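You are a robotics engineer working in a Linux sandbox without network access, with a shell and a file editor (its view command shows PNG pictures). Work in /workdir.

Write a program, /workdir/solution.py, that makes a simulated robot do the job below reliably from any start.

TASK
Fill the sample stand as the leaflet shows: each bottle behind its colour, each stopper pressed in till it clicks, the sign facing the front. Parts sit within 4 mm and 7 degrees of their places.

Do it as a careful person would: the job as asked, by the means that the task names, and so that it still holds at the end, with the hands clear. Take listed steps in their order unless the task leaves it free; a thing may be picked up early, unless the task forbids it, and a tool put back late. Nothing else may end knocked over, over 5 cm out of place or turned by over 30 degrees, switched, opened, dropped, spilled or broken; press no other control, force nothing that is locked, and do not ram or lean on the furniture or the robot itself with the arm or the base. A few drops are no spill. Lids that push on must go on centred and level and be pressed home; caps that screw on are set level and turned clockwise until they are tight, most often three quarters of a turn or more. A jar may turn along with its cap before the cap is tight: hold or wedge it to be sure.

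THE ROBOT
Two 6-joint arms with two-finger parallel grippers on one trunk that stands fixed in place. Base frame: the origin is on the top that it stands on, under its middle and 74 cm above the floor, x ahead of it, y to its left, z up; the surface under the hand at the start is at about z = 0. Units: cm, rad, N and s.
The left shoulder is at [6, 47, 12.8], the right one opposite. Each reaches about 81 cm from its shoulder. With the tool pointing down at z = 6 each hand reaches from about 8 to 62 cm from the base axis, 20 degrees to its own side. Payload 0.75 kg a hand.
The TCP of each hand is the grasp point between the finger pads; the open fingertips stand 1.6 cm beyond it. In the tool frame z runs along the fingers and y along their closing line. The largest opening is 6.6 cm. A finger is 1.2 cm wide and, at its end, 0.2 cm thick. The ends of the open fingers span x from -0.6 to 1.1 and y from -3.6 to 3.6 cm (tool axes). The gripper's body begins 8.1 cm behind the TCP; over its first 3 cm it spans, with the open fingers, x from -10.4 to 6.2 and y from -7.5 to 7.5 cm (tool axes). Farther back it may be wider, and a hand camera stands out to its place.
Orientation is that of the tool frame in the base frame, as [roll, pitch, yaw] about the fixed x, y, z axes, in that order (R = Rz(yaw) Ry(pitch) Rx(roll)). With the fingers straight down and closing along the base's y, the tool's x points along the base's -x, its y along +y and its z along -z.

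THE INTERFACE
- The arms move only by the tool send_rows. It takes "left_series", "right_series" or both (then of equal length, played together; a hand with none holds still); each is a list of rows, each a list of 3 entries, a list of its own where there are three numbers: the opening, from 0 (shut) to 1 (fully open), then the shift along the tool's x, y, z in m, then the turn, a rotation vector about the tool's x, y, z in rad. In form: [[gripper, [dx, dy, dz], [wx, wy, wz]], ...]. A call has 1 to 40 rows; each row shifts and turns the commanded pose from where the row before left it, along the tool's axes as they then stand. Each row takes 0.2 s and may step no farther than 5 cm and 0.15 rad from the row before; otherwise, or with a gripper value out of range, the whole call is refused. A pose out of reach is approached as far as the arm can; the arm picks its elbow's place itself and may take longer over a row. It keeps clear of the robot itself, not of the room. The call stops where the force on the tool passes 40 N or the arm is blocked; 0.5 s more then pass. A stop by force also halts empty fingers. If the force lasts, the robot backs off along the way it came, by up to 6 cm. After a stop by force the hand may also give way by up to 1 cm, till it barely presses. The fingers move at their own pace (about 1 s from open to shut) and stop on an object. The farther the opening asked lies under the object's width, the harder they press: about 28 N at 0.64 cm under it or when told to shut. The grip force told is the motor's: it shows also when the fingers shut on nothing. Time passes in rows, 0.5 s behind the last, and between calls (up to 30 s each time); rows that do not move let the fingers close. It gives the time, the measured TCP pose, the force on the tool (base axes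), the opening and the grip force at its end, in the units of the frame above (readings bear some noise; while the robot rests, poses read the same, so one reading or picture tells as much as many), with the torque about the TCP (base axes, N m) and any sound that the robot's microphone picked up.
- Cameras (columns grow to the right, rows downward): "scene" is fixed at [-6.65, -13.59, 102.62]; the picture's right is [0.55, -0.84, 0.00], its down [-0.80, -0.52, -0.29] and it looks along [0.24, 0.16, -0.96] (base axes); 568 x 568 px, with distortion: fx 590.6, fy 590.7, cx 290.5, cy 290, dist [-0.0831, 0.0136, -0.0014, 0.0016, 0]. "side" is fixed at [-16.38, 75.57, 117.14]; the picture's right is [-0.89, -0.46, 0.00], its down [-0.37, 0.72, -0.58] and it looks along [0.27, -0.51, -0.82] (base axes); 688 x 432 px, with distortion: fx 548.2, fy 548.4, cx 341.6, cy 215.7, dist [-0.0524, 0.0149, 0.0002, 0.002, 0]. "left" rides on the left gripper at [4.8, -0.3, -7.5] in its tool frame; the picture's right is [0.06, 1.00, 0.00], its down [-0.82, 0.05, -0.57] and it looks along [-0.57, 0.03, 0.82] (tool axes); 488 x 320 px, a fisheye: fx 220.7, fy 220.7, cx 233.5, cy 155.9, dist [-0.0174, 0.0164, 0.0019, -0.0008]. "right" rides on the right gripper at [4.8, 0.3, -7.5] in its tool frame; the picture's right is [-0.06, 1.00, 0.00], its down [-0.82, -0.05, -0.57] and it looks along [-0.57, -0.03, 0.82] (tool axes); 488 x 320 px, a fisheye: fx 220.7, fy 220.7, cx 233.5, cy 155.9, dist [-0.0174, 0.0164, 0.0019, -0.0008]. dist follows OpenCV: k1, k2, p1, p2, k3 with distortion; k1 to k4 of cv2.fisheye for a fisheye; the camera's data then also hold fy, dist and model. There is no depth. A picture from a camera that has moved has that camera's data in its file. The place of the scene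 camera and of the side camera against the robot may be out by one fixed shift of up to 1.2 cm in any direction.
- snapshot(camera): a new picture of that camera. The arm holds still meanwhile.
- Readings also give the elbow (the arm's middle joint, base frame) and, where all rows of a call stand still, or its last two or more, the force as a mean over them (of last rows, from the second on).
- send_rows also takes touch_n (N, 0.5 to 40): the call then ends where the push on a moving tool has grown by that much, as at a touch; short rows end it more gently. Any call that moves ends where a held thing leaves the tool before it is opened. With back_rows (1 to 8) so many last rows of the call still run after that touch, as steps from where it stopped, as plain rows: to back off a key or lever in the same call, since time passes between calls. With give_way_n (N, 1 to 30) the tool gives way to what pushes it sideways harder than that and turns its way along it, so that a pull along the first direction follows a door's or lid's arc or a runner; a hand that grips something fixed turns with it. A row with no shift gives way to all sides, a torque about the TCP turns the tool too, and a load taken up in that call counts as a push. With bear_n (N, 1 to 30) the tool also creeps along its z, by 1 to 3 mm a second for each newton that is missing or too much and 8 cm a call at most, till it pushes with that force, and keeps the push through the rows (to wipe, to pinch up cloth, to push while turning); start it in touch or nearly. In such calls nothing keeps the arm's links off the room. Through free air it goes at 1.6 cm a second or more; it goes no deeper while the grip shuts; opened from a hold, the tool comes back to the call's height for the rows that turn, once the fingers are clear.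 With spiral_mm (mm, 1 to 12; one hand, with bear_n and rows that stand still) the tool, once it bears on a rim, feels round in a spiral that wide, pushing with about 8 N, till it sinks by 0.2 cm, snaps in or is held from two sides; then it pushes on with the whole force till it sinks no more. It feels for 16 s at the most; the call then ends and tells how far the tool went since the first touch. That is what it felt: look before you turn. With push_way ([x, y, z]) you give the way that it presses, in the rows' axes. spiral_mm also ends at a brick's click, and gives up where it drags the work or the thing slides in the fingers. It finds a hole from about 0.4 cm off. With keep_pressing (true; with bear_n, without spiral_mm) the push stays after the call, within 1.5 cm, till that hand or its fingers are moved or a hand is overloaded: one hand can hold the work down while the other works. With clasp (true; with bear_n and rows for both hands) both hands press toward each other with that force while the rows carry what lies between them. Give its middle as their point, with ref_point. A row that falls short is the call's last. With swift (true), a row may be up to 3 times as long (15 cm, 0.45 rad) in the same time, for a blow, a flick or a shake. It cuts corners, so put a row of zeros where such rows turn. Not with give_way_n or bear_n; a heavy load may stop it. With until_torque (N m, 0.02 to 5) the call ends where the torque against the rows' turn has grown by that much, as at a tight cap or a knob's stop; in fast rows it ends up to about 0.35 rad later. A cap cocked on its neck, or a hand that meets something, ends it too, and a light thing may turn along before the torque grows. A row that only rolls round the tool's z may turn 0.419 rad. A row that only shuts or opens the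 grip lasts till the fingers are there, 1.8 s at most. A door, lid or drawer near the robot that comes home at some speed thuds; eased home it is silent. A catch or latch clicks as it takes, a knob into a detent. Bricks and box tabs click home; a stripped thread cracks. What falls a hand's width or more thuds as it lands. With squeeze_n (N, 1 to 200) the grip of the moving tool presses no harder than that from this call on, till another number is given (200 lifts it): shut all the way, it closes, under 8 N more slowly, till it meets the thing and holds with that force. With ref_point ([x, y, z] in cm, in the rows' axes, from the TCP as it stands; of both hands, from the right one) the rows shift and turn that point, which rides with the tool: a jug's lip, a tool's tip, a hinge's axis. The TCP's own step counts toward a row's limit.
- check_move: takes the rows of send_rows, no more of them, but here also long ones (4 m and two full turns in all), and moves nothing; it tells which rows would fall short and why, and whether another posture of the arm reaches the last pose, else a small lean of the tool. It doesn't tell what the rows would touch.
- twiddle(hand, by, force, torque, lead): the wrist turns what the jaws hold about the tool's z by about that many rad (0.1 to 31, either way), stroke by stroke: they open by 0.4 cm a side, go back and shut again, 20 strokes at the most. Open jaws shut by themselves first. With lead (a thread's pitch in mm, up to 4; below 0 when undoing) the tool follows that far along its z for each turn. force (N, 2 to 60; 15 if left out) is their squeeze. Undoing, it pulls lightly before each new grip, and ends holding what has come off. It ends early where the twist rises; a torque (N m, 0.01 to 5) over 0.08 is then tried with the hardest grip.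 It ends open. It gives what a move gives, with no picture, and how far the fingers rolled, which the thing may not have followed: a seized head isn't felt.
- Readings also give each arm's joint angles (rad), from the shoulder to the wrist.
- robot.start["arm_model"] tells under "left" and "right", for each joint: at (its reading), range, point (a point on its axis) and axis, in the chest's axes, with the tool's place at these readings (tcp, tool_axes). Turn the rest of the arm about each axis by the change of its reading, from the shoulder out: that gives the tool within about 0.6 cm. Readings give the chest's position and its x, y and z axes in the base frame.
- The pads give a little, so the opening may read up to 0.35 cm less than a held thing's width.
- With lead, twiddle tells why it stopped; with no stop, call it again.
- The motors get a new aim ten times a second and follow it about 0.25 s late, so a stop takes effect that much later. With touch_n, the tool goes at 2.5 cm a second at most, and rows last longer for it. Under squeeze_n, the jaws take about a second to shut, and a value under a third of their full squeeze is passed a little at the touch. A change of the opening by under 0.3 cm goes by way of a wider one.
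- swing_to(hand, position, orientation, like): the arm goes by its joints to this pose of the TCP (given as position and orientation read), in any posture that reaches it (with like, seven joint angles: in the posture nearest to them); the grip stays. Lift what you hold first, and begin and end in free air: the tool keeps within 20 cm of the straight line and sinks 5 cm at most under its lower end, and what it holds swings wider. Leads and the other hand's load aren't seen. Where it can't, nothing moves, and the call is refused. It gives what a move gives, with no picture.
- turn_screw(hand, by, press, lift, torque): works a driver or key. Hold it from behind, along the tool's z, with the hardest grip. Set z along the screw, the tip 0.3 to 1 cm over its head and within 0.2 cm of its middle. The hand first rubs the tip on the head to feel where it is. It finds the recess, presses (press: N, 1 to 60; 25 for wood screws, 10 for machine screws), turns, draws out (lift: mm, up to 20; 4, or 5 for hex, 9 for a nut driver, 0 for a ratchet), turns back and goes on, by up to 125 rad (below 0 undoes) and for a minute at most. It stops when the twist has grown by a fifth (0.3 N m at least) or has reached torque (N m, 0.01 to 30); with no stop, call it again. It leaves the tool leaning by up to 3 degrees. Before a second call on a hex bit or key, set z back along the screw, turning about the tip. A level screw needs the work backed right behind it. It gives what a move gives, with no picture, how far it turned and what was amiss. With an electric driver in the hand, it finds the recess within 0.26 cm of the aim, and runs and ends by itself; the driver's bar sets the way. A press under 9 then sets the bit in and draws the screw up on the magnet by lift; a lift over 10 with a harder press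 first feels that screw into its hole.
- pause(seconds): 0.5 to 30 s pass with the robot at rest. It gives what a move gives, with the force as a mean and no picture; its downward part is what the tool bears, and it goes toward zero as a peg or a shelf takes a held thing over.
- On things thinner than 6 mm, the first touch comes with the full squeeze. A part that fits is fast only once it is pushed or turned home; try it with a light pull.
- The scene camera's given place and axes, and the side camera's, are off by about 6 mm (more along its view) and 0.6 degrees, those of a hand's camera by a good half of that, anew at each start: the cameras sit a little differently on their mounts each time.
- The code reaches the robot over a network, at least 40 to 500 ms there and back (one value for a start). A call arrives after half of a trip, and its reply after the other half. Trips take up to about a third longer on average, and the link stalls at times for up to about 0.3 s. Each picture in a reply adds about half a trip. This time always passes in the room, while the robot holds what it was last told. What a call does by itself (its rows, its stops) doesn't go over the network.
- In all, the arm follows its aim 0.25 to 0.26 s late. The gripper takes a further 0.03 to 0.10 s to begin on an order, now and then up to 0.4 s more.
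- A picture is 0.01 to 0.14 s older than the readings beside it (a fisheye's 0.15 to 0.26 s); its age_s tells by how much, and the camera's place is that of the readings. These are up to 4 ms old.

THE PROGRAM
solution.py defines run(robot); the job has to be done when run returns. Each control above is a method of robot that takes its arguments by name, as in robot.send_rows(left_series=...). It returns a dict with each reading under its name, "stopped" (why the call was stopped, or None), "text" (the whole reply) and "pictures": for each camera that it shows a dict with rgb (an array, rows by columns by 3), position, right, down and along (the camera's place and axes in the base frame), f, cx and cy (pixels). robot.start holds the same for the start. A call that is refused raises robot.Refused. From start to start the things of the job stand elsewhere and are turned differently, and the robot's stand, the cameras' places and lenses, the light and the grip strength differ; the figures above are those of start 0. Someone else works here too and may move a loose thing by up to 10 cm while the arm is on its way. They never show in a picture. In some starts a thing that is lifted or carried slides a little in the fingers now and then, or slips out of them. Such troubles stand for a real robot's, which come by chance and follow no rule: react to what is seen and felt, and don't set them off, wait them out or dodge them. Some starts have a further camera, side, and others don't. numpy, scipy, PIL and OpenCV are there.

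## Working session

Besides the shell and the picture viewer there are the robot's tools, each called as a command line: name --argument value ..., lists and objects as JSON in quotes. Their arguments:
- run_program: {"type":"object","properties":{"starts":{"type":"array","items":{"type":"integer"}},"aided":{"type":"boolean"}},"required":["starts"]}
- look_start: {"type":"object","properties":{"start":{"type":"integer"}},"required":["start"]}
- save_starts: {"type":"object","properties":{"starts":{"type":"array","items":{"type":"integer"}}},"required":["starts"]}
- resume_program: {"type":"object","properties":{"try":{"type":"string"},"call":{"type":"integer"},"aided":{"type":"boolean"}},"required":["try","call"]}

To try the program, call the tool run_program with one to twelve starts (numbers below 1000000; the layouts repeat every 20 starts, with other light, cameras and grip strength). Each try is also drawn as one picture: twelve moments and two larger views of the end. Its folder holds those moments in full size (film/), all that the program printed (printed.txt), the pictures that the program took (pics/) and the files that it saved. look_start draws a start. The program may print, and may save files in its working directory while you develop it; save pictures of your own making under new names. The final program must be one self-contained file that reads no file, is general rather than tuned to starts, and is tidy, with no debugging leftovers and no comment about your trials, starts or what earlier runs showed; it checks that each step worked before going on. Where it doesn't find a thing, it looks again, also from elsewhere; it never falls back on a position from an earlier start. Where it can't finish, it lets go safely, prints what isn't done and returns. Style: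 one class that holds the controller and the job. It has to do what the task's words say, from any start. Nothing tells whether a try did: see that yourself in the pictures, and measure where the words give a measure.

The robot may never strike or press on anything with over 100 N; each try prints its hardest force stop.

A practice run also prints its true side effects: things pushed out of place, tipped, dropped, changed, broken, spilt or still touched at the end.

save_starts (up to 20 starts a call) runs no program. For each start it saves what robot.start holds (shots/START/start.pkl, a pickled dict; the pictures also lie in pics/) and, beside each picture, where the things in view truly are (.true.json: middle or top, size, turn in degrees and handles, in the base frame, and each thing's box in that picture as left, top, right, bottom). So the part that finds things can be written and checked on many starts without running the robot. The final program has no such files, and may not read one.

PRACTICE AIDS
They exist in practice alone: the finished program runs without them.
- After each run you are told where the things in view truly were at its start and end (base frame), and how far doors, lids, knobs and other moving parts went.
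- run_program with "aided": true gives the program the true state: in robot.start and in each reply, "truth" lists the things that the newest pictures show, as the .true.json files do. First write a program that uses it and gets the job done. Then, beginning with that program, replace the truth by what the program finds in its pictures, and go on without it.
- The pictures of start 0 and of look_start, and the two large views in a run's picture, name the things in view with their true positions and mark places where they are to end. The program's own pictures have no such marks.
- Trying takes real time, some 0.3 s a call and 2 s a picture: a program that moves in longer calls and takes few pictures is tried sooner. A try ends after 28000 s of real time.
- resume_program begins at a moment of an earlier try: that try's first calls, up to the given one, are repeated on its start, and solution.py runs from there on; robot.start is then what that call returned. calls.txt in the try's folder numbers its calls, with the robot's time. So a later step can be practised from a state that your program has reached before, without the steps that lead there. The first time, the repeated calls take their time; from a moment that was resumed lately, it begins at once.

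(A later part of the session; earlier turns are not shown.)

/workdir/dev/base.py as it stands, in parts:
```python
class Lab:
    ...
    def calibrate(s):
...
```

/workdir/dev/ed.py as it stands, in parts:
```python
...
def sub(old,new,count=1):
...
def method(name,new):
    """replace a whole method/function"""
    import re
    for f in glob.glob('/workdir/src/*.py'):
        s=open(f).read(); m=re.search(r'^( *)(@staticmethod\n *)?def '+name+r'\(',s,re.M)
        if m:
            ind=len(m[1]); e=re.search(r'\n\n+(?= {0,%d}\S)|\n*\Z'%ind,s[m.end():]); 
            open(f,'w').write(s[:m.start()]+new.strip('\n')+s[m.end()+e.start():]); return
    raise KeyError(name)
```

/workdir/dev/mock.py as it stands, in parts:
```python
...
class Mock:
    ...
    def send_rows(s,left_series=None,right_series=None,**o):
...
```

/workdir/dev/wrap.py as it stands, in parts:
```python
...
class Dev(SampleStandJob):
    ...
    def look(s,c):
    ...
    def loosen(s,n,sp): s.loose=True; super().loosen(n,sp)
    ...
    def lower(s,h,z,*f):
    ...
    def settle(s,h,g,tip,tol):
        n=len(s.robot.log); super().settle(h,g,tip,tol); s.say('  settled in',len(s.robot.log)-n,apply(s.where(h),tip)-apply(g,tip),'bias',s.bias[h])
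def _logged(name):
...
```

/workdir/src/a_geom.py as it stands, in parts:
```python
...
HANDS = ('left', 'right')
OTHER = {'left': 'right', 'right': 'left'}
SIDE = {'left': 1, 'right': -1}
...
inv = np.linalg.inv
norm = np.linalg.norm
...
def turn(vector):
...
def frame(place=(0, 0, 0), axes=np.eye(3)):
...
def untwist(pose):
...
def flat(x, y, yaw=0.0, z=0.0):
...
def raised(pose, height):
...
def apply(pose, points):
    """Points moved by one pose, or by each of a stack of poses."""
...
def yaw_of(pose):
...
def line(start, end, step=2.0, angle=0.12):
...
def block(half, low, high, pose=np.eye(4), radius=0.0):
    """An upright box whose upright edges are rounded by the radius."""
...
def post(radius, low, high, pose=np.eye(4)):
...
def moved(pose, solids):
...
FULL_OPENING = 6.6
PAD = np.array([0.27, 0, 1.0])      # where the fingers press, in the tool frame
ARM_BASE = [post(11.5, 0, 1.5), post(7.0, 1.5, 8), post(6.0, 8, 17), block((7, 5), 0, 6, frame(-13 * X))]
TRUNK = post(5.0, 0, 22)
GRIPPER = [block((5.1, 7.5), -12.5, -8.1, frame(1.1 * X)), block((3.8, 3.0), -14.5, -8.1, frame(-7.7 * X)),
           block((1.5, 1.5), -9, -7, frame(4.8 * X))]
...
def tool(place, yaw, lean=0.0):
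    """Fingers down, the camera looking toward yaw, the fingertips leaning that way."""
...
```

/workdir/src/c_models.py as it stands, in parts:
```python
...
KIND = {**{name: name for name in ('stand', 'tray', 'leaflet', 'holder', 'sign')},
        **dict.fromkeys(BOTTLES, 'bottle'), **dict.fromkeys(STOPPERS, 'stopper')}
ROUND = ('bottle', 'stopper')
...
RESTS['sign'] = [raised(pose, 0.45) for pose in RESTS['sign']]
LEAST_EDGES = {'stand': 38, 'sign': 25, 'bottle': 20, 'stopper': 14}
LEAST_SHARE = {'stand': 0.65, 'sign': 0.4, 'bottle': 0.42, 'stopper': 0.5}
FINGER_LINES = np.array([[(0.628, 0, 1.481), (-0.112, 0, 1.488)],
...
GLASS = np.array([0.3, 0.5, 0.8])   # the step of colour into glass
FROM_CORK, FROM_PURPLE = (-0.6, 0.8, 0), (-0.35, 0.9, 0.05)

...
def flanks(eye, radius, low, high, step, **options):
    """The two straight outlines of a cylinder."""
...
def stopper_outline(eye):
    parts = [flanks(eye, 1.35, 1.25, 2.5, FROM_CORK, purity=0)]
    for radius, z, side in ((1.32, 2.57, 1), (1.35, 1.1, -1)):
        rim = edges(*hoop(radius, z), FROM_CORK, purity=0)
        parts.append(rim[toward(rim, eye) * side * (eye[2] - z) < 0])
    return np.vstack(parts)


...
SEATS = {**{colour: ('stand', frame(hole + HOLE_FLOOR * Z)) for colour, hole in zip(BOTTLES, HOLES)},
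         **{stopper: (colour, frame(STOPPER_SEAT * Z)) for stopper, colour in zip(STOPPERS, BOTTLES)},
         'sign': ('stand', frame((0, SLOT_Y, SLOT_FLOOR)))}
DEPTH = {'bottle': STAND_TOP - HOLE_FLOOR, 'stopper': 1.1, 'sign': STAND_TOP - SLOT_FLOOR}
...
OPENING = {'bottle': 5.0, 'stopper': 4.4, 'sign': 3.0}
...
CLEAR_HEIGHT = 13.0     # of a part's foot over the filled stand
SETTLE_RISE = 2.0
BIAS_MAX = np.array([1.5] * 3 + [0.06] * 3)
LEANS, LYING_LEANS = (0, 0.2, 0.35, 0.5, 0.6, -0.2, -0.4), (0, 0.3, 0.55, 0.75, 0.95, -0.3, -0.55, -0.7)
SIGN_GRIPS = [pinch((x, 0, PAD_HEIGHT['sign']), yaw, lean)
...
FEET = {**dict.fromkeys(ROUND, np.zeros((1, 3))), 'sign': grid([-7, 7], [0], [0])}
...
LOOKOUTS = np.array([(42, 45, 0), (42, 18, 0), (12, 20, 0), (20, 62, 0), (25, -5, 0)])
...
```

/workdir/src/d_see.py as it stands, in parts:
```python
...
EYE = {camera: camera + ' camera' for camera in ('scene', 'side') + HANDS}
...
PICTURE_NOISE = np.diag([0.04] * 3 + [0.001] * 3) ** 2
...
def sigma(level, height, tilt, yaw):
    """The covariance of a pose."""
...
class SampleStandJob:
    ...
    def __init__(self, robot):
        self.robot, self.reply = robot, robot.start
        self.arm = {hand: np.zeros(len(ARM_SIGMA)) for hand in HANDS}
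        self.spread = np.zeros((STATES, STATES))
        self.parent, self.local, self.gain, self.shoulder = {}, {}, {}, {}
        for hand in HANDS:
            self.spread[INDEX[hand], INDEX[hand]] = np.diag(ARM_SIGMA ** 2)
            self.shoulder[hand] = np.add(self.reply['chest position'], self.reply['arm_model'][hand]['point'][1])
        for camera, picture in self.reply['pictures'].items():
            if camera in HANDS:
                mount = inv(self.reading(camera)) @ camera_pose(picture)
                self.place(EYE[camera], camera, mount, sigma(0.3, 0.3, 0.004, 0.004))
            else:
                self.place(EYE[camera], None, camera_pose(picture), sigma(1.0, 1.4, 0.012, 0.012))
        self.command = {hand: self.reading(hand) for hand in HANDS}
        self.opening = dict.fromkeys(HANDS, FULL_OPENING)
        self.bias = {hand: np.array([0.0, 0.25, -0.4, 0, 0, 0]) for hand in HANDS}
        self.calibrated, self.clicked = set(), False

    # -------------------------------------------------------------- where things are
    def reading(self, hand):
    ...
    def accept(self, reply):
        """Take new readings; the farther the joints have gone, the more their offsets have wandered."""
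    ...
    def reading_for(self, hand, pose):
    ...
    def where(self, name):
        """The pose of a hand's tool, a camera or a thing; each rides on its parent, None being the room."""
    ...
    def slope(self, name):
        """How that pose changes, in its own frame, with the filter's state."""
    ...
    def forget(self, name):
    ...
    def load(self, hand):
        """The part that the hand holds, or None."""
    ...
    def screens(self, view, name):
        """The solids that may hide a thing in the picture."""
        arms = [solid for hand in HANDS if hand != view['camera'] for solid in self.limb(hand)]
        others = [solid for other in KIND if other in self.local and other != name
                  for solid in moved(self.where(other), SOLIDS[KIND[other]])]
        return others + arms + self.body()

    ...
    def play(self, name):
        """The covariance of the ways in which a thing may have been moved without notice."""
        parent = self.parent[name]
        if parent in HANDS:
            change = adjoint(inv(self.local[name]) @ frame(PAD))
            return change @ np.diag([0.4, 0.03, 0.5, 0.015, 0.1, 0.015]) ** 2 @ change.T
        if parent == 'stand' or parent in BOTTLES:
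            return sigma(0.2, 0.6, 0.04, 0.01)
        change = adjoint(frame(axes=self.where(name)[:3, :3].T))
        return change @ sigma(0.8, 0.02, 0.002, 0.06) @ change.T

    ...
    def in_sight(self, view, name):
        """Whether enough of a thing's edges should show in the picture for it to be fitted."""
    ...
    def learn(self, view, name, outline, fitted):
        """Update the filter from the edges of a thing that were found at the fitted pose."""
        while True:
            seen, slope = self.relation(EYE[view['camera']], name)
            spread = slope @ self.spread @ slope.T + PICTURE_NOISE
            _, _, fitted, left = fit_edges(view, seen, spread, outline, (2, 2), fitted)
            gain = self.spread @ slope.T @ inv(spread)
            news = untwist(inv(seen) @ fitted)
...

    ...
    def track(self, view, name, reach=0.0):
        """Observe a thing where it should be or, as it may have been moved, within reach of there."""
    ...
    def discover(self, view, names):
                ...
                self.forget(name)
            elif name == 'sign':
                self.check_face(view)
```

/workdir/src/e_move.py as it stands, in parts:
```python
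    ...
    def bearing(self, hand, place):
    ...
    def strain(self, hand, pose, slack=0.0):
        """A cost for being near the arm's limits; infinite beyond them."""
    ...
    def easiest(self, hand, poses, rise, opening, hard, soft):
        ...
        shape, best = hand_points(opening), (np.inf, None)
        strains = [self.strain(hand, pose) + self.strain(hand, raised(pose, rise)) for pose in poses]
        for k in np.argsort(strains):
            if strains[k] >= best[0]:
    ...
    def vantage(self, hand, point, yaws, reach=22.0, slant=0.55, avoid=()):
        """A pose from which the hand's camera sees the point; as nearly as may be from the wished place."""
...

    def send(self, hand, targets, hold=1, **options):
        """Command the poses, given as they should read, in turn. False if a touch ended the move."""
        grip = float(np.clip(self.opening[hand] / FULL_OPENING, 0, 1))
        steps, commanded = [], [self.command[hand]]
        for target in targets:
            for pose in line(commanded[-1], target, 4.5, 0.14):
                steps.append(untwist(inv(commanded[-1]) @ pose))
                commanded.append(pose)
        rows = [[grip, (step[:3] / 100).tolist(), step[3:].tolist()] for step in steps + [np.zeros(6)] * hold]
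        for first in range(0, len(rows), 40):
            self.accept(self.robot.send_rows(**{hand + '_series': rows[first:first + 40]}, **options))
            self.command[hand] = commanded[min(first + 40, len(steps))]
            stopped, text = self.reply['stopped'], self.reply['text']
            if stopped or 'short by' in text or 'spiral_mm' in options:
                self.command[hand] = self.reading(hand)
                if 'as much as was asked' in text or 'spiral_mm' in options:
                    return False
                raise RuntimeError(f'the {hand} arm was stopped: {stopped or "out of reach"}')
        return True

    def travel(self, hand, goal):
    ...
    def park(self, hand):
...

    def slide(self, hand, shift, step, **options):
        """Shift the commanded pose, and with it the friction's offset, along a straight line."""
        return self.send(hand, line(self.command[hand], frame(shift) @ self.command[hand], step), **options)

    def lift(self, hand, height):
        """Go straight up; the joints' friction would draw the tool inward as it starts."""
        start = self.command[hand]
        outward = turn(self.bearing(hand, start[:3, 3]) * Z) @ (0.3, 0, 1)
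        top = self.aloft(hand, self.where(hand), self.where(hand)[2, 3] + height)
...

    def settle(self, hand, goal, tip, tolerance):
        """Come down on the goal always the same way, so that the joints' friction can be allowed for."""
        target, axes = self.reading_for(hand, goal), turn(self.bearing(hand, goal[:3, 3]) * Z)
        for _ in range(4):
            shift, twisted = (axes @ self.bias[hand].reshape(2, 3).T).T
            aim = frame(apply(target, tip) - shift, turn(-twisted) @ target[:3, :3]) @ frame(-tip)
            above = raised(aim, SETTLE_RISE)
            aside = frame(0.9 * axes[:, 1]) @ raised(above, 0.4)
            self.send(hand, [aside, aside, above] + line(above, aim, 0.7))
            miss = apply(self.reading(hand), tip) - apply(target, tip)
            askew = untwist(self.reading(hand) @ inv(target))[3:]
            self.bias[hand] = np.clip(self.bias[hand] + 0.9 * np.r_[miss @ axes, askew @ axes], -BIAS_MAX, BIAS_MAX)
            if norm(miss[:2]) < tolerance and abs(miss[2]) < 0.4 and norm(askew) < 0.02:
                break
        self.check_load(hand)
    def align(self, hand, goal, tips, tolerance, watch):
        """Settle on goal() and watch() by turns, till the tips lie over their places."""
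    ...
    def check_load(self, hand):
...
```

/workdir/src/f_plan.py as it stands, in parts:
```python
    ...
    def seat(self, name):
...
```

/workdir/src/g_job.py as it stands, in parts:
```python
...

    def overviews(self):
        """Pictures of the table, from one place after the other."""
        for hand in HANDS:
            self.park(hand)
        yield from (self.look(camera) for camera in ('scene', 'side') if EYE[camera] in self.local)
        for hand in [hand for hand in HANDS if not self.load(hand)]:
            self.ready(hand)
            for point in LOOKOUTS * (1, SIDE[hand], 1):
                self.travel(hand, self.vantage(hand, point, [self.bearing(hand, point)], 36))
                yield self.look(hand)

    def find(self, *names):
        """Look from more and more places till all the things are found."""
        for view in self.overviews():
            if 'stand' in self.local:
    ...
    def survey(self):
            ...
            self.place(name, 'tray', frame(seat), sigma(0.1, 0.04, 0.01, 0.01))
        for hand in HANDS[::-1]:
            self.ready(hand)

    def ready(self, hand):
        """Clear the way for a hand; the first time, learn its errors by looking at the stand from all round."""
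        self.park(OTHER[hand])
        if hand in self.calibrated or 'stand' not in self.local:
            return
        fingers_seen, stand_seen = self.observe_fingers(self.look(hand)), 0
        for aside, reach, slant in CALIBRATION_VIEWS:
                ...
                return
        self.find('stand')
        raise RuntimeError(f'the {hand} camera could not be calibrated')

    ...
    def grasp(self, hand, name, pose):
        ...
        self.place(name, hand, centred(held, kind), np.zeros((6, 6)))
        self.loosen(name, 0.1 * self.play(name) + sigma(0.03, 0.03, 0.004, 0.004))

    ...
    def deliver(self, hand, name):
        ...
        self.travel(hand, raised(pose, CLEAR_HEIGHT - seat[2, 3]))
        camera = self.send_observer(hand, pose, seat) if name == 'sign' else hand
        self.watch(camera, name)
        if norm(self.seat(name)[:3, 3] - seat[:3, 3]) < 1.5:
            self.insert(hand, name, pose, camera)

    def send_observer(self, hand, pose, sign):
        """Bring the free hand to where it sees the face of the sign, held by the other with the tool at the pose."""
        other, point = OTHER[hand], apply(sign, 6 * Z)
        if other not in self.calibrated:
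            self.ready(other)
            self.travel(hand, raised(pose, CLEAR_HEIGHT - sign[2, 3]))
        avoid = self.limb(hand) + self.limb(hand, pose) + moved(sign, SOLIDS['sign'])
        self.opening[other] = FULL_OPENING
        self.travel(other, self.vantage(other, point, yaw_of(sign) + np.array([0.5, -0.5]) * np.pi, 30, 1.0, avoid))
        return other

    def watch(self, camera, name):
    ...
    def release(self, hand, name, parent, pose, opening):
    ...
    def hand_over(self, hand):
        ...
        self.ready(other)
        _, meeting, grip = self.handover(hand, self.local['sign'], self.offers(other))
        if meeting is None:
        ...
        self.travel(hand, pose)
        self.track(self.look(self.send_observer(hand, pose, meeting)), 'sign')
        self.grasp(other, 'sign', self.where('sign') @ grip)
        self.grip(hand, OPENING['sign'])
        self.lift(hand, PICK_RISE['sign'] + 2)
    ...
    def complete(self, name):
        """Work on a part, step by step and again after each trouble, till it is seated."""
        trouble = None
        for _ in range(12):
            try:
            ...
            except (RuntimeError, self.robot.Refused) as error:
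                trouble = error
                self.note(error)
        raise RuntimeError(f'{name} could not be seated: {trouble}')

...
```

View /workdir/runs/012_start25/film.png

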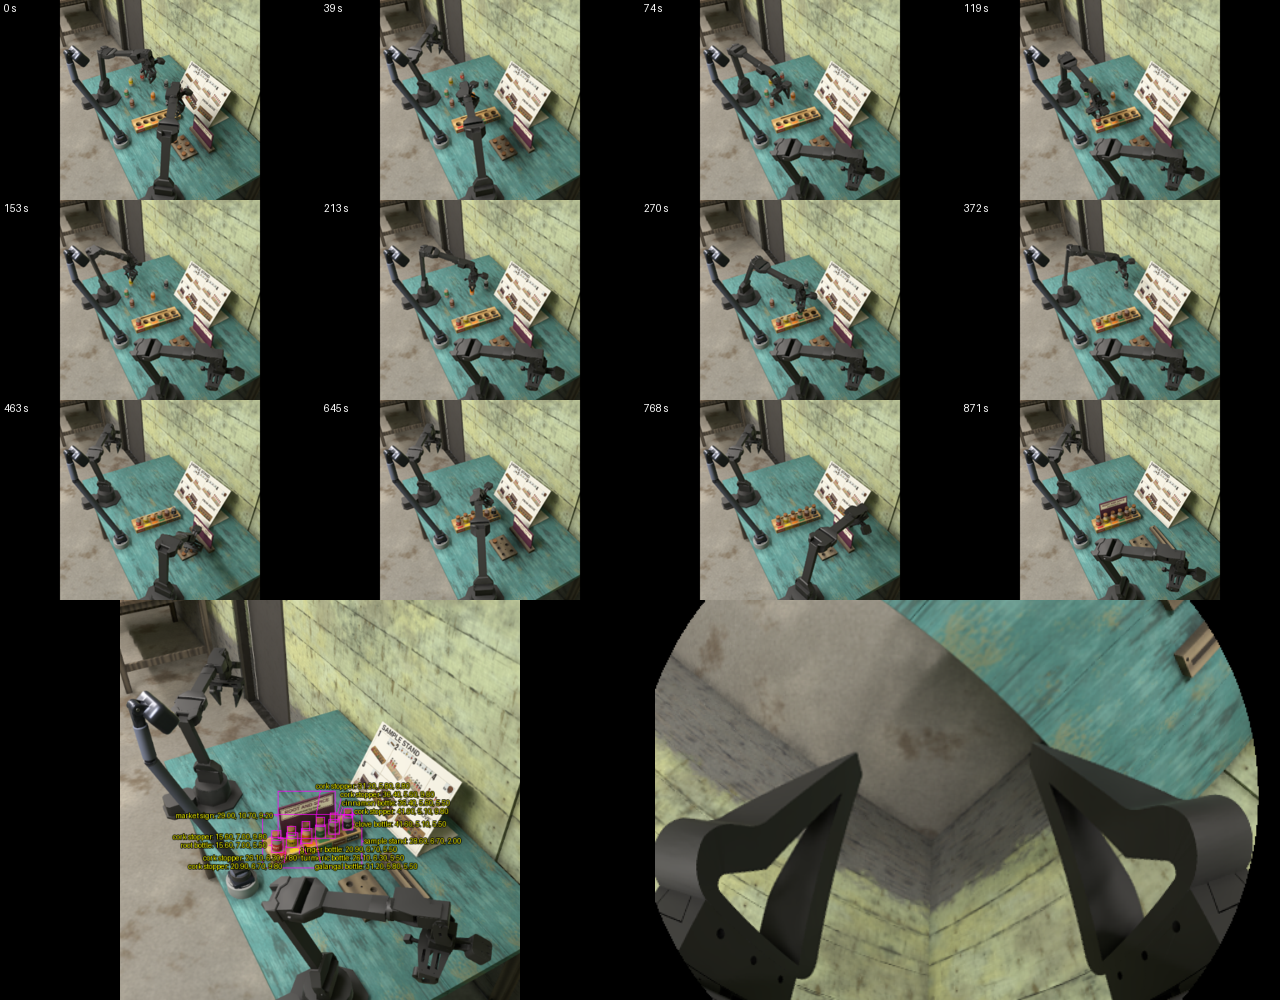

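```bash
cd /workdir && cat > /tmp/e3.py <<'E'
exec(open('/workdir/dev/ed.py').read())
# --- motion from the readings
sub('''        self.command = {hand: self.reading(hand) for hand in HANDS}
''','')
sub('''        self.bias = {hand: np.array([0.0, 0.25, -0.4, 0, 0, 0]) for hand in HANDS}
        self.calibrated, self.clicked = set(), False
''','''        self.calibrated, self.shunned, self.clicked = set(), [], False
''')
sub("BIAS_MAX = np.array([1.5] * 3 + [0.06] * 3)\n","")
method('send','''
    def send(self, hand, targets, hold=1, **options):
        """Go through the poses, given as they should read. False if a touch ended the move."""
        grip = float(np.clip(self.opening[hand] / FULL_OPENING, 0, 1))
        poses = [self.reading(hand)]
        for target in targets:
            poses += line(poses[-1], target, 4.5, 0.14)
        steps = [untwist(inv(a) @ b) for a, b in zip(poses, poses[1:])] + [np.zeros(6)] * hold
        rows = [[grip, (step[:3] / 100).tolist(), step[3:].tolist()] for step in steps]
        for first in range(0, len(rows), 40):
            self.accept(self.robot.send_rows(**{hand + '_series': rows[first:first + 40]}, **options))
            stopped, text = self.reply['stopped'], self.reply['text']
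            if 'as much as was asked' in text or 'spiral_mm' in options:
                return False
            if stopped or 'short by' in text:
                self.check_load(hand)
                raise RuntimeError(f'the {hand} arm was stopped: {stopped or "out of reach"}')
        return True
''')
method('slide','''
    def slide(self, hand, shift, step, **options):
        start = self.reading(hand)
        return self.send(hand, line(start, frame(shift) @ start, step), **options)
''')
sub("        start = self.command[hand]\n        outward","        start = self.reading(hand)\n        outward")
method('settle','''
    def settle(self, hand, goal, tip, tolerance):
        """Come down on the goal always the same way, so that the joints' friction acts alike each time."""
        target = self.reading_for(hand, goal)
        above = raised(target, SETTLE_RISE)
        aside = frame(turn(self.bearing(hand, goal[:3, 3]) * Z) @ (0, 0.9, 0.4)) @ above
        for _ in range(4):
            self.send(hand, [aside, aside, above] + line(above, target, 0.7))
            miss = apply(self.reading(hand), tip) - apply(target, tip)
            askew = untwist(self.reading(hand) @ inv(target))[3:]
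            if norm(miss[:2]) < tolerance and abs(miss[2]) < 0.4 and norm(askew) < 0.02:
                break
        self.check_load(hand)
''')
# --- body margins, parking, shunned poses
sub('''ARM_BASE = [post(11.5, 0, 1.5), post(7.0, 1.5, 8), post(6.0, 8, 17), block((7, 5), 0, 6, frame(-13 * X))]
''','''ARM_BASE = [post(11.5, 0, 1.5), post(7.0, 1.5, 8), post(6.0, 8, 17), block((7, 5), 0, 6, frame(-13 * X))]
BASE_GUARD = [post(13.5, 0, 3), post(8.6, 0, 19)]       # the robot keeps its hands out of this
''')
sub("TRUNK = post(5.0, 0, 22)","TRUNK = post(5.5, 0, 23)")
method('body','''
    def body(self, base=ARM_BASE + BASE_GUARD):
        return [TRUNK] + [solid for hand in HANDS for solid in moved(flat(*self.shoulder[hand][:2]), base)]
''')
sub("return others + arms + self.body()","return others + arms + self.body(ARM_BASE)")
method('parking','''
    def parking(self, hand):
        """Out of the other arm's way; with a load, well within the table's edge."""
        return tool((28, 45 * SIDE[hand], 28), 0) if self.load(hand) else tool((23, 64 * SIDE[hand], 28), 0.8 * SIDE[hand])
''')
sub('''        strains = [self.strain(hand, pose) + self.strain(hand, raised(pose, rise)) for pose in poses]
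''','''        strains = [self.strain(hand, pose) + self.strain(hand, raised(pose, rise)) + self.dislike(pose)
                   for pose in poses]
''')
sub('''    @staticmethod
    def room(''','''    def dislike(self, pose):
        """A cost for holding the tool as it was when something went wrong."""
        return 2.0 * sum(norm(pose[:2, 3] - other[:2, 3]) < 3 and norm(pose[:3, :3] - other[:3, :3]) < 0.6
                         for other in self.shunned)

    @staticmethod
    def room(''')
# --- models
sub("FROM_CORK, FROM_PURPLE = (-0.6, 0.8, 0),","FROM_CORK, FROM_PURPLE = (-0.5, 0.5, 0.7),")
sub("((1.32, 2.57, 1), (1.35, 1.1, -1))","((1.35, 2.49, 1), (1.34, 1.065, -1))")
sub("flanks(eye, 1.35, 1.25, 2.5,","flanks(eye, 1.355, 1.25, 2.4,")
sub("LEAST_SHARE = {'stand': 0.65,","LEAST_SHARE = {'stand': 0.5,")
sub("LEAST_EDGES = {'stand': 38, 'sign': 25, 'bottle': 20, 'stopper': 14}","LEAST_EDGES = {'stand': 32, 'sign': 25, 'bottle': 20, 'stopper': 12}")
sub("np.diag([0.4, 0.03, 0.5, 0.015, 0.1, 0.015])","np.diag([0.4, 0.03, 0.5, 0.006, 0.1, 0.006])")
sub('''            spread = slope @ self.spread @ slope.T + PICTURE_NOISE
            _, _, fitted''','''            depth = np.r_[apply(inv(seen), (0, 0, 0)) - 7 * Z, 0, 0, 0] * (0.025 if name == 'sign' else 0)
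            spread = slope @ self.spread @ slope.T + PICTURE_NOISE + np.outer(depth, depth)
            _, _, fitted''')
sub("self.loosen(name, 0.1 * self.play(name) + sigma(0.03, 0.03, 0.004, 0.004))","self.loosen(name, 0.1 * self.play(name) + sigma(0.02, 0.02, 0.003, 0.003))")
# --- job
method('overviews','''
    def overviews(self):
        """Pictures of the table, from one place after the other."""
        for hand in HANDS:
            self.park(hand)
        yield from (self.look(camera) for camera in ('scene', 'side') if EYE[camera] in self.local)
        for hand in [hand for hand in HANDS if not self.load(hand)]:
            self.park(OTHER[hand])
            if 'stand' in self.local:
                self.calibrate(hand)
            for point in LOOKOUTS * (1, SIDE[hand], 1):
                self.travel(hand, self.vantage(hand, point, [self.bearing(hand, point)], 36))
                yield self.look(hand)
''')
sub('''        for hand in HANDS[::-1]:
            self.ready(hand)
''','''        for hand in HANDS[::-1]:
            self.calibrate(hand)
''')
sub('''    def ready(self, hand):
        """Clear the way for a hand; the first time, learn its errors by looking at the stand from all round."""
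        self.park(OTHER[hand])
        if hand in self.calibrated or 'stand' not in self.local:
            return
''','''    def calibrate(self, hand):
        """Learn the errors of an arm and its camera by looking at the stand from all round."""
        if hand in self.calibrated:
            return
        self.park(OTHER[hand])
''')
sub("        self.find('stand')\n        raise RuntimeError(f'the {hand} camera","        raise RuntimeError(f'the {hand} camera")
sub("        self.ready(hand)\n        self.opening[hand] = FULL_OPENING\n","        self.park(OTHER[hand])\n        self.opening[hand] = FULL_OPENING\n")
sub('''        if other not in self.calibrated:
            self.ready(other)
            self.travel(hand, raised(pose, CLEAR_HEIGHT - sign[2, 3]))
''','')
sub("        self.ready(other)\n        _, meeting","        _, meeting")
sub('''        camera = self.send_observer(hand, pose, seat) if name == 'sign' else hand
        self.watch(camera, name)
        if norm(self.seat(name)[:3, 3] - seat[:3, 3]) < 1.5:
            self.insert(hand, name, pose, camera)
''','''        if name == 'sign':
            self.send_observer(hand, pose, seat)
        self.watch(hand, name)
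        if norm(self.seat(name)[:3, 3] - seat[:3, 3]) < 1.5:
            self.insert(hand, name, pose)
''')
sub('''1.0, avoid))
        return other
''','''1.0, avoid))
''')
sub("        self.track(self.look(self.send_observer(hand, pose, meeting)), 'sign')\n","        self.send_observer(hand, pose, meeting)\n        self.track(self.look(other), 'sign')\n")
method('watch','''
    def watch(self, hand, name):
        """See a part together with its seat; the sign with both hands' cameras."""
        base = SEATS[name][0]
        for camera in (hand, OTHER[hand]) if name == 'sign' else (hand,):
            view = self.look(camera)
            found = not self.in_sight(view, 'stand') or self.track(view, 'stand') or self.track(view, 'stand', 12)
            if not (base != 'stand' and self.track(view, base) or found):
                self.find('stand')
                raise RuntimeError('the stand cannot be made out')
            seen = self.in_sight(view, name) and self.track(view, name)
        return seen
''')
method('insert','''
    def insert(self, hand, name, pose):
        """Bring a part over its seat, lower it in, let go and check it."""
        kind, (base, seat) = KIND[name], SEATS[name]
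        spin = flat(0, 0, yaw_of(inv(self.seat(name)) @ pose @ self.local[name]) if kind in ROUND else 0)
        for aside in (0, 0, -0.2, 0.2) if kind == 'sign' else (0, 0, 0):
            def goal(height=DEPTH[kind] + 1):
                return raised(self.seat(name) @ frame(aside * Y) @ spin @ inv(self.local[name]), height)

            self.align(hand, goal, apply(self.local[name], FEET[kind]), 0.1, lambda: self.watch(hand, name))
            height = self.lower(hand, goal(0)[2, 3], 4, 0.4)
            if not self.clicked if kind == 'stopper' else kind == 'bottle' and height > 0.6:
                self.send(hand, [], hold=8, bear_n=10, spiral_mm=4)
                height = self.where(hand)[2, 3] - goal(0)[2, 3]
            self.loosen('stand', sigma(0.1, 0, 0, 0.005))
            if self.clicked if kind == 'stopper' else height < 0.6:
                break
            self.lift(hand, 2 + DEPTH[kind] - height)
            self.loosen(name, 0.1 * self.play(name))
            self.watch(hand, name)
        else:
            raise RuntimeError(f'{name} does not go in')
        self.release(hand, name, base, seat @ spin, OPENING[kind])
        if not self.watch(hand, name):
            self.forget(name)
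            raise RuntimeError(f'{name} is not in its place')
''')
sub('''                trouble = error
''','''                trouble = error
                self.shunned += [self.where(hand) for hand in HANDS]
''')
sub("        trouble = None\n        for _ in range(12):","        trouble, self.shunned = None, []\n        for _ in range(12):")
E
python /tmp/e3.py && sed -i "s/,'bias',s.bias\[h\])/)/" dev/wrap.py && python dev/mock.py 18,0 2>&1 | tail; grep -B6 -m1 TROUBLE /tmp/mock/18/out.txt | cut -c1-150
```

```text
18 red could not be seated: None
not done: red, yellow, orange, green, brown, black, stopper 1, stopper 2, stopper 3, stopper 4, stopper 5, stopper 6, sign
   troubles 0 t 118 cpu 11 {} []
0 red could not be seated: None
not done: red, yellow, orange, green, brown, black, stopper 1, stopper 2, stopper 3, stopper 4, stopper 5, stopper 6, sign
   troubles 0 t 119 cpu 9 {} []
```

```bash
cd /workdir && wc -l src/*.py && cat src/g_job.py
```

```text
  258 src/a_geom.py
  174 src/b_cam.py
  219 src/c_models.py
  318 src/d_see.py
  194 src/e_move.py
  106 src/f_plan.py
  294 src/g_job.py
 1563 total
    # -------------------------------------------------------------- looking for things

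    def overviews(self):
        """Pictures of the table, from one place after the other."""
        for hand in HANDS:
            self.park(hand)
        yield from (self.look(camera) for camera in ('scene', 'side') if EYE[camera] in self.local)
        for hand in [hand for hand in HANDS if not self.load(hand)]:
            self.park(OTHER[hand])
            if 'stand' in self.local:
                self.calibrate(hand)
            for point in LOOKOUTS * (1, SIDE[hand], 1):
                self.travel(hand, self.vantage(hand, point, [self.bearing(hand, point)], 36))
                yield self.look(hand)

    def find(self, *names):
        """Look from more and more places till all the things are found."""
        for view in self.overviews():
            if 'stand' in self.local:
                self.track(view, 'stand', 12)
            if 'tray' in self.local:
                self.track_tray(view)
            for kind in STEP:
                self.discover(view, [name for name in names if KIND[name] == kind and name not in self.local])
            if all(name in self.local for name in names):
                return
        raise RuntimeError('not found: ' + ', '.join(name for name in names if name not in self.local))

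    def survey(self):
        self.find('stand', 'leaflet', 'tray', 'sign', *BOTTLES)
        self.place('holder', 'sign', frame(-self.where('sign')[2, 3] * Z), sigma(0.1, 0.1, 0.01, 0.01))
        for name, seat in zip(STOPPERS, TRAY_SEATS):
            self.place(name, 'tray', frame(seat), sigma(0.1, 0.04, 0.01, 0.01))
        for hand in HANDS[::-1]:
            self.calibrate(hand)

    def calibrate(self, hand):
        """Learn the errors of an arm and its camera by looking at the stand from all round."""
        if hand in self.calibrated:
            return
        self.park(OTHER[hand])
        fingers_seen, stand_seen = self.observe_fingers(self.look(hand)), 0
        for aside, reach, slant in CALIBRATION_VIEWS:
            point = apply(self.where('stand'), STAND_TOP * Z)
            self.travel(hand, self.vantage(hand, point, [self.bearing(hand, point) + aside], reach, slant))
            view = self.look(hand)
            fingers_seen += self.observe_fingers(view)
            stand_seen += self.track(view, 'stand', 2 if stand_seen else 8) or self.track(view, 'stand', 14)
            if fingers_seen and stand_seen >= 4:
                self.calibrated.add(hand)
                return
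        raise RuntimeError(f'the {hand} camera could not be calibrated')

    def inspect(self, hand, name):
        """Look at a part that is to be taken, and at those that stand round it."""
        view = self.look(hand)
        if self.parent[name] == 'tray':
            self.track_tray(view)
        if not (self.track(view, name, 2) or self.parent[name] != 'tray' and self.track(view, name, 12)):
            return None
        for other in BOTTLES + ('sign',):
            if other != name and self.parent.get(other, 'lost') is None and self.in_sight(view, other):
                self.track(view, other, 2) or self.track(view, other, 12)
        return view

    def check_colour(self, view, name):
        """Make sure that a bottle's label has the colour that it was taken for."""
        pose = facing(self.where(name)[None], view['pose'][:3, 3])
        colour = max(BOTTLES, key=lambda colour: rate(view, MARKS[colour][:2], pose)[0])
        if colour != name and not self.seated(colour):
            self.forget(name)
            self.place(colour, None, pose[0], sigma(0.3, 0.02, 0.002, 0.01))
            raise RuntimeError(f'the bottle taken for {name} is {colour}')

    def check_face(self, view):
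        """Make sure that the sign's print is on the side that is taken for its front."""
        pose = self.where('sign')
        printed = rate(view, PRINT_MARKS, pose[None])[0] > 0
        if printed != (apply(inv(pose), view['pose'][:3, 3])[1] < 0):
            self.place('sign', None, pose @ flat(0, 0, np.pi), sigma(0.3, 0.02, 0.002, 0.02))
            self.track(view, 'sign')

    # -------------------------------------------------------------- taking parts

    def fetch(self, name):
        if name not in self.local:
            self.find(name)
        hand, pose = self.choose_grip(name)
        self.park(OTHER[hand])
        self.opening[hand] = FULL_OPENING
        for aside, reach in ((0, 20), (0.9, 26), (-0.9, 32)):
            point = apply(self.where(name), CORE[KIND[name]])
            yaws = yaw_of(pose) + aside + (np.array([0.8, -0.8]) if name == 'sign' else 0)
            self.travel(hand, self.vantage(hand, point, np.atleast_1d(yaws), reach))
            view = self.inspect(hand, name)
            if view:
                break
        else:
            self.forget(name)
            raise RuntimeError(f'{name} is no longer where it was')
        if name in BOTTLES:
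            self.check_colour(view, name)
        elif name == 'sign':
            self.check_face(view)
        chosen, pose = self.choose_grip(name)
        if chosen == hand:
            self.grasp(hand, name, pose)
            self.lift(hand, DEPTH[KIND[name]] + 3)

    def grasp(self, hand, name, pose):
        """Come down on a part with the tool at the pose and shut the fingers."""
        kind, grip = KIND[name], inv(self.where(name)) @ pose

    def watch(self, hand, name):
        """See a part together with its seat; the sign with both hands' cameras."""
        base = SEATS[name][0]
        for camera in (hand, OTHER[hand]) if name == 'sign' else (hand,):
            view = self.look(camera)
            found = not self.in_sight(view, 'stand') or self.track(view, 'stand') or self.track(view, 'stand', 12)
            if not (base != 'stand' and self.track(view, base) or found):
                self.find('stand')
                raise RuntimeError('the stand cannot be made out')
            seen = self.in_sight(view, name) and self.track(view, name)
        return seen

        self.opening[hand] = OPENING[kind]
        self.align(hand, lambda: raised(self.where(name) @ grip, PICK_RISE[kind]), PAD[None], 0.18, watch)
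        if self.lower(hand, (self.where(name) @ grip)[2, 3], 6) > 0.7:
            raise RuntimeError(f'the fingers met something over {name}')
        held = inv(self.where(hand)) @ self.where(name)
        self.grip(hand, 0)
        if not self.holds(hand, name):
            raise RuntimeError(f'{name} was not gripped')
        if self.parent[name] == 'tray':
            self.loosen('tray', sigma(0.2, 0, 0, 0.015))
        if name == 'sign' and self.parent.get('holder') == 'sign':
            self.attach('holder', None)
        self.place(name, hand, centred(held, kind), np.zeros((6, 6)))
        self.loosen(name, 0.1 * self.play(name) + sigma(0.02, 0.02, 0.003, 0.003))

    # -------------------------------------------------------------- bringing them to their places

    def deliver(self, hand, name):
        """Seat the part in the hand, or pass it on where that is easier."""
        self.park(OTHER[hand])
        held = self.local[name]
        cost, pose = self.placing(hand, name, held)
        if cost > PASSING_COST and cost >= self.detour(hand, name)(held):
            return self.hand_over(hand) if name == 'sign' else self.set_down(hand, name)
        seat = self.seat(name)
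        self.travel(hand, raised(pose, CLEAR_HEIGHT - seat[2, 3]))
        if name == 'sign':
            self.send_observer(hand, pose, seat)
        self.watch(hand, name)
        if norm(self.seat(name)[:3, 3] - seat[:3, 3]) < 1.5:
            self.insert(hand, name, pose)

    def send_observer(self, hand, pose, sign):
        """Bring the free hand to where it sees the face of the sign, held by the other with the tool at the pose."""
        other, point = OTHER[hand], apply(sign, 6 * Z)
        avoid = self.limb(hand) + self.limb(hand, pose) + moved(sign, SOLIDS['sign'])
        self.opening[other] = FULL_OPENING
        self.travel(other, self.vantage(other, point, yaw_of(sign) + np.array([0.5, -0.5]) * np.pi, 30, 1.0, avoid))

    def watch(self, camera, name):
        """See the part in the hand together with the place where it is to go."""
        view, base = self.look(camera), SEATS[name][0]
        if self.in_sight(view, 'stand') and not (self.track(view, 'stand') or self.track(view, 'stand', 12)):
            self.find('stand')
            raise RuntimeError('the stand is not where it was')
        if base != 'stand':
            self.track(view, base)
        if not self.track(view, name):
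            raise RuntimeError(f'{name} cannot be made out in the hand')

    def insert(self, hand, name, pose):
        """Bring a part over its seat, lower it in, let go and check it."""
        kind, (base, seat) = KIND[name], SEATS[name]
        spin = flat(0, 0, yaw_of(inv(self.seat(name)) @ pose @ self.local[name]) if kind in ROUND else 0)
        for aside in (0, 0, -0.2, 0.2) if kind == 'sign' else (0, 0, 0):
            def goal(height=DEPTH[kind] + 1):
                return raised(self.seat(name) @ frame(aside * Y) @ spin @ inv(self.local[name]), height)

            self.align(hand, goal, apply(self.local[name], FEET[kind]), 0.1, lambda: self.watch(hand, name))
            height = self.lower(hand, goal(0)[2, 3], 4, 0.4)
            if not self.clicked if kind == 'stopper' else kind == 'bottle' and height > 0.6:
                self.send(hand, [], hold=8, bear_n=10, spiral_mm=4)
                height = self.where(hand)[2, 3] - goal(0)[2, 3]
            self.loosen('stand', sigma(0.1, 0, 0, 0.005))
            if self.clicked if kind == 'stopper' else height < 0.6:
                break
            self.lift(hand, 2 + DEPTH[kind] - height)
            self.loosen(name, 0.1 * self.play(name))
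            self.watch(hand, name)
        else:
            raise RuntimeError(f'{name} does not go in')
        self.release(hand, name, base, seat @ spin, OPENING[kind])
        if not self.watch(hand, name):
            self.forget(name)
            raise RuntimeError(f'{name} is not in its place')

    def release(self, hand, name, parent, pose, opening):
        self.place(name, parent, pose, sigma(0.3 if parent is None else 0.1, 0.03, 0.005, 0.005))
        self.grip(hand, opening)
        self.lift(hand, PICK_RISE[KIND[name]] + 2)

    def set_down(self, hand, name):
        """Stand a part upright on a free spot of the table."""
        _, pose = self.setting(hand, name, self.local[name])
        if pose is None:
            raise RuntimeError(f'there is no free spot for {name}')
        spot = pose @ self.local[name]
        self.travel(hand, raised(pose, 5))
        self.track(self.look(hand), name)
        pose = spot @ inv(self.local[name])
        self.settle(hand, raised(pose, 1.5), self.local[name][:3, 3], 0.4)
        if self.lower(hand, pose[2, 3], 3, 0.5) > 0.7:
            raise RuntimeError(f'something is under {name}')
        self.release(hand, name, None, flat(*self.where(name)[:2, 3], yaw_of(spot)), FULL_OPENING)

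    def hand_over(self, hand):
        """Pass the sign to the other hand in the air."""
        other = OTHER[hand]
        _, meeting, grip = self.handover(hand, self.local['sign'], self.offers(other))
        if meeting is None:
            raise RuntimeError('the sign cannot be passed on')
        pose = meeting @ inv(self.local['sign'])
        self.travel(hand, pose)
        self.send_observer(hand, pose, meeting)
        self.track(self.look(other), 'sign')
        self.grasp(other, 'sign', self.where('sign') @ grip)
        self.grip(hand, OPENING['sign'])
        self.lift(hand, PICK_RISE['sign'] + 2)
        self.park(hand)
        self.check_load(other)

    # -------------------------------------------------------------- the job

    def seated(self, name):
        base, seat = SEATS[name]
        if self.parent.get(name) != base:
            return False
        miss = inv(seat) @ self.local[name]
        return norm(miss[:2, 3]) < 0.4 and miss[2, 3] < 0.4 and tilt_of(miss) < 0.12

    def recover(self):
        """After a trouble, give up what has slipped out and get the hands clear of the things."""
        for hand in HANDS:
            name = self.load(hand)
            if name and not self.holds(hand, name):
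                self.forget(name)
            if not self.load(hand):
                self.grip(hand, max(self.opening[hand], min(self.width(hand) + 2, FULL_OPENING)))
            if self.where(hand)[2, 3] < 20:
                self.lift(hand, 6)

    def complete(self, name):
        """Work on a part, step by step and again after each trouble, till it is seated."""
        trouble, self.shunned = None, []
        for _ in range(12):
            try:
                if trouble:
                    self.recover()
                    trouble = None
                if self.seated(name):
                    return
                if self.parent.get(name) in HANDS:
                    self.deliver(self.parent[name], name)
                else:
                    self.fetch(name)
            except (RuntimeError, self.robot.Refused) as error:
                trouble = error
                self.shunned += [self.where(hand) for hand in HANDS]
                self.note(error)
        raise RuntimeError(f'{name} could not be seated: {trouble}')

    def note(self, trouble):
        print('trying again:', trouble)

    def run(self):
        try:
            self.survey()
            for name in PARTS:
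                self.complete(name)
        except (RuntimeError, self.robot.Refused) as error:
            print(error)
        for hand in HANDS:
            self.park(hand)
        missing = [name for name in PARTS if not self.seated(name)]
        print('not done: ' + ', '.join(missing) if missing else 'the stand is filled')


def run(robot):
    SampleStandJob(robot).run()
```

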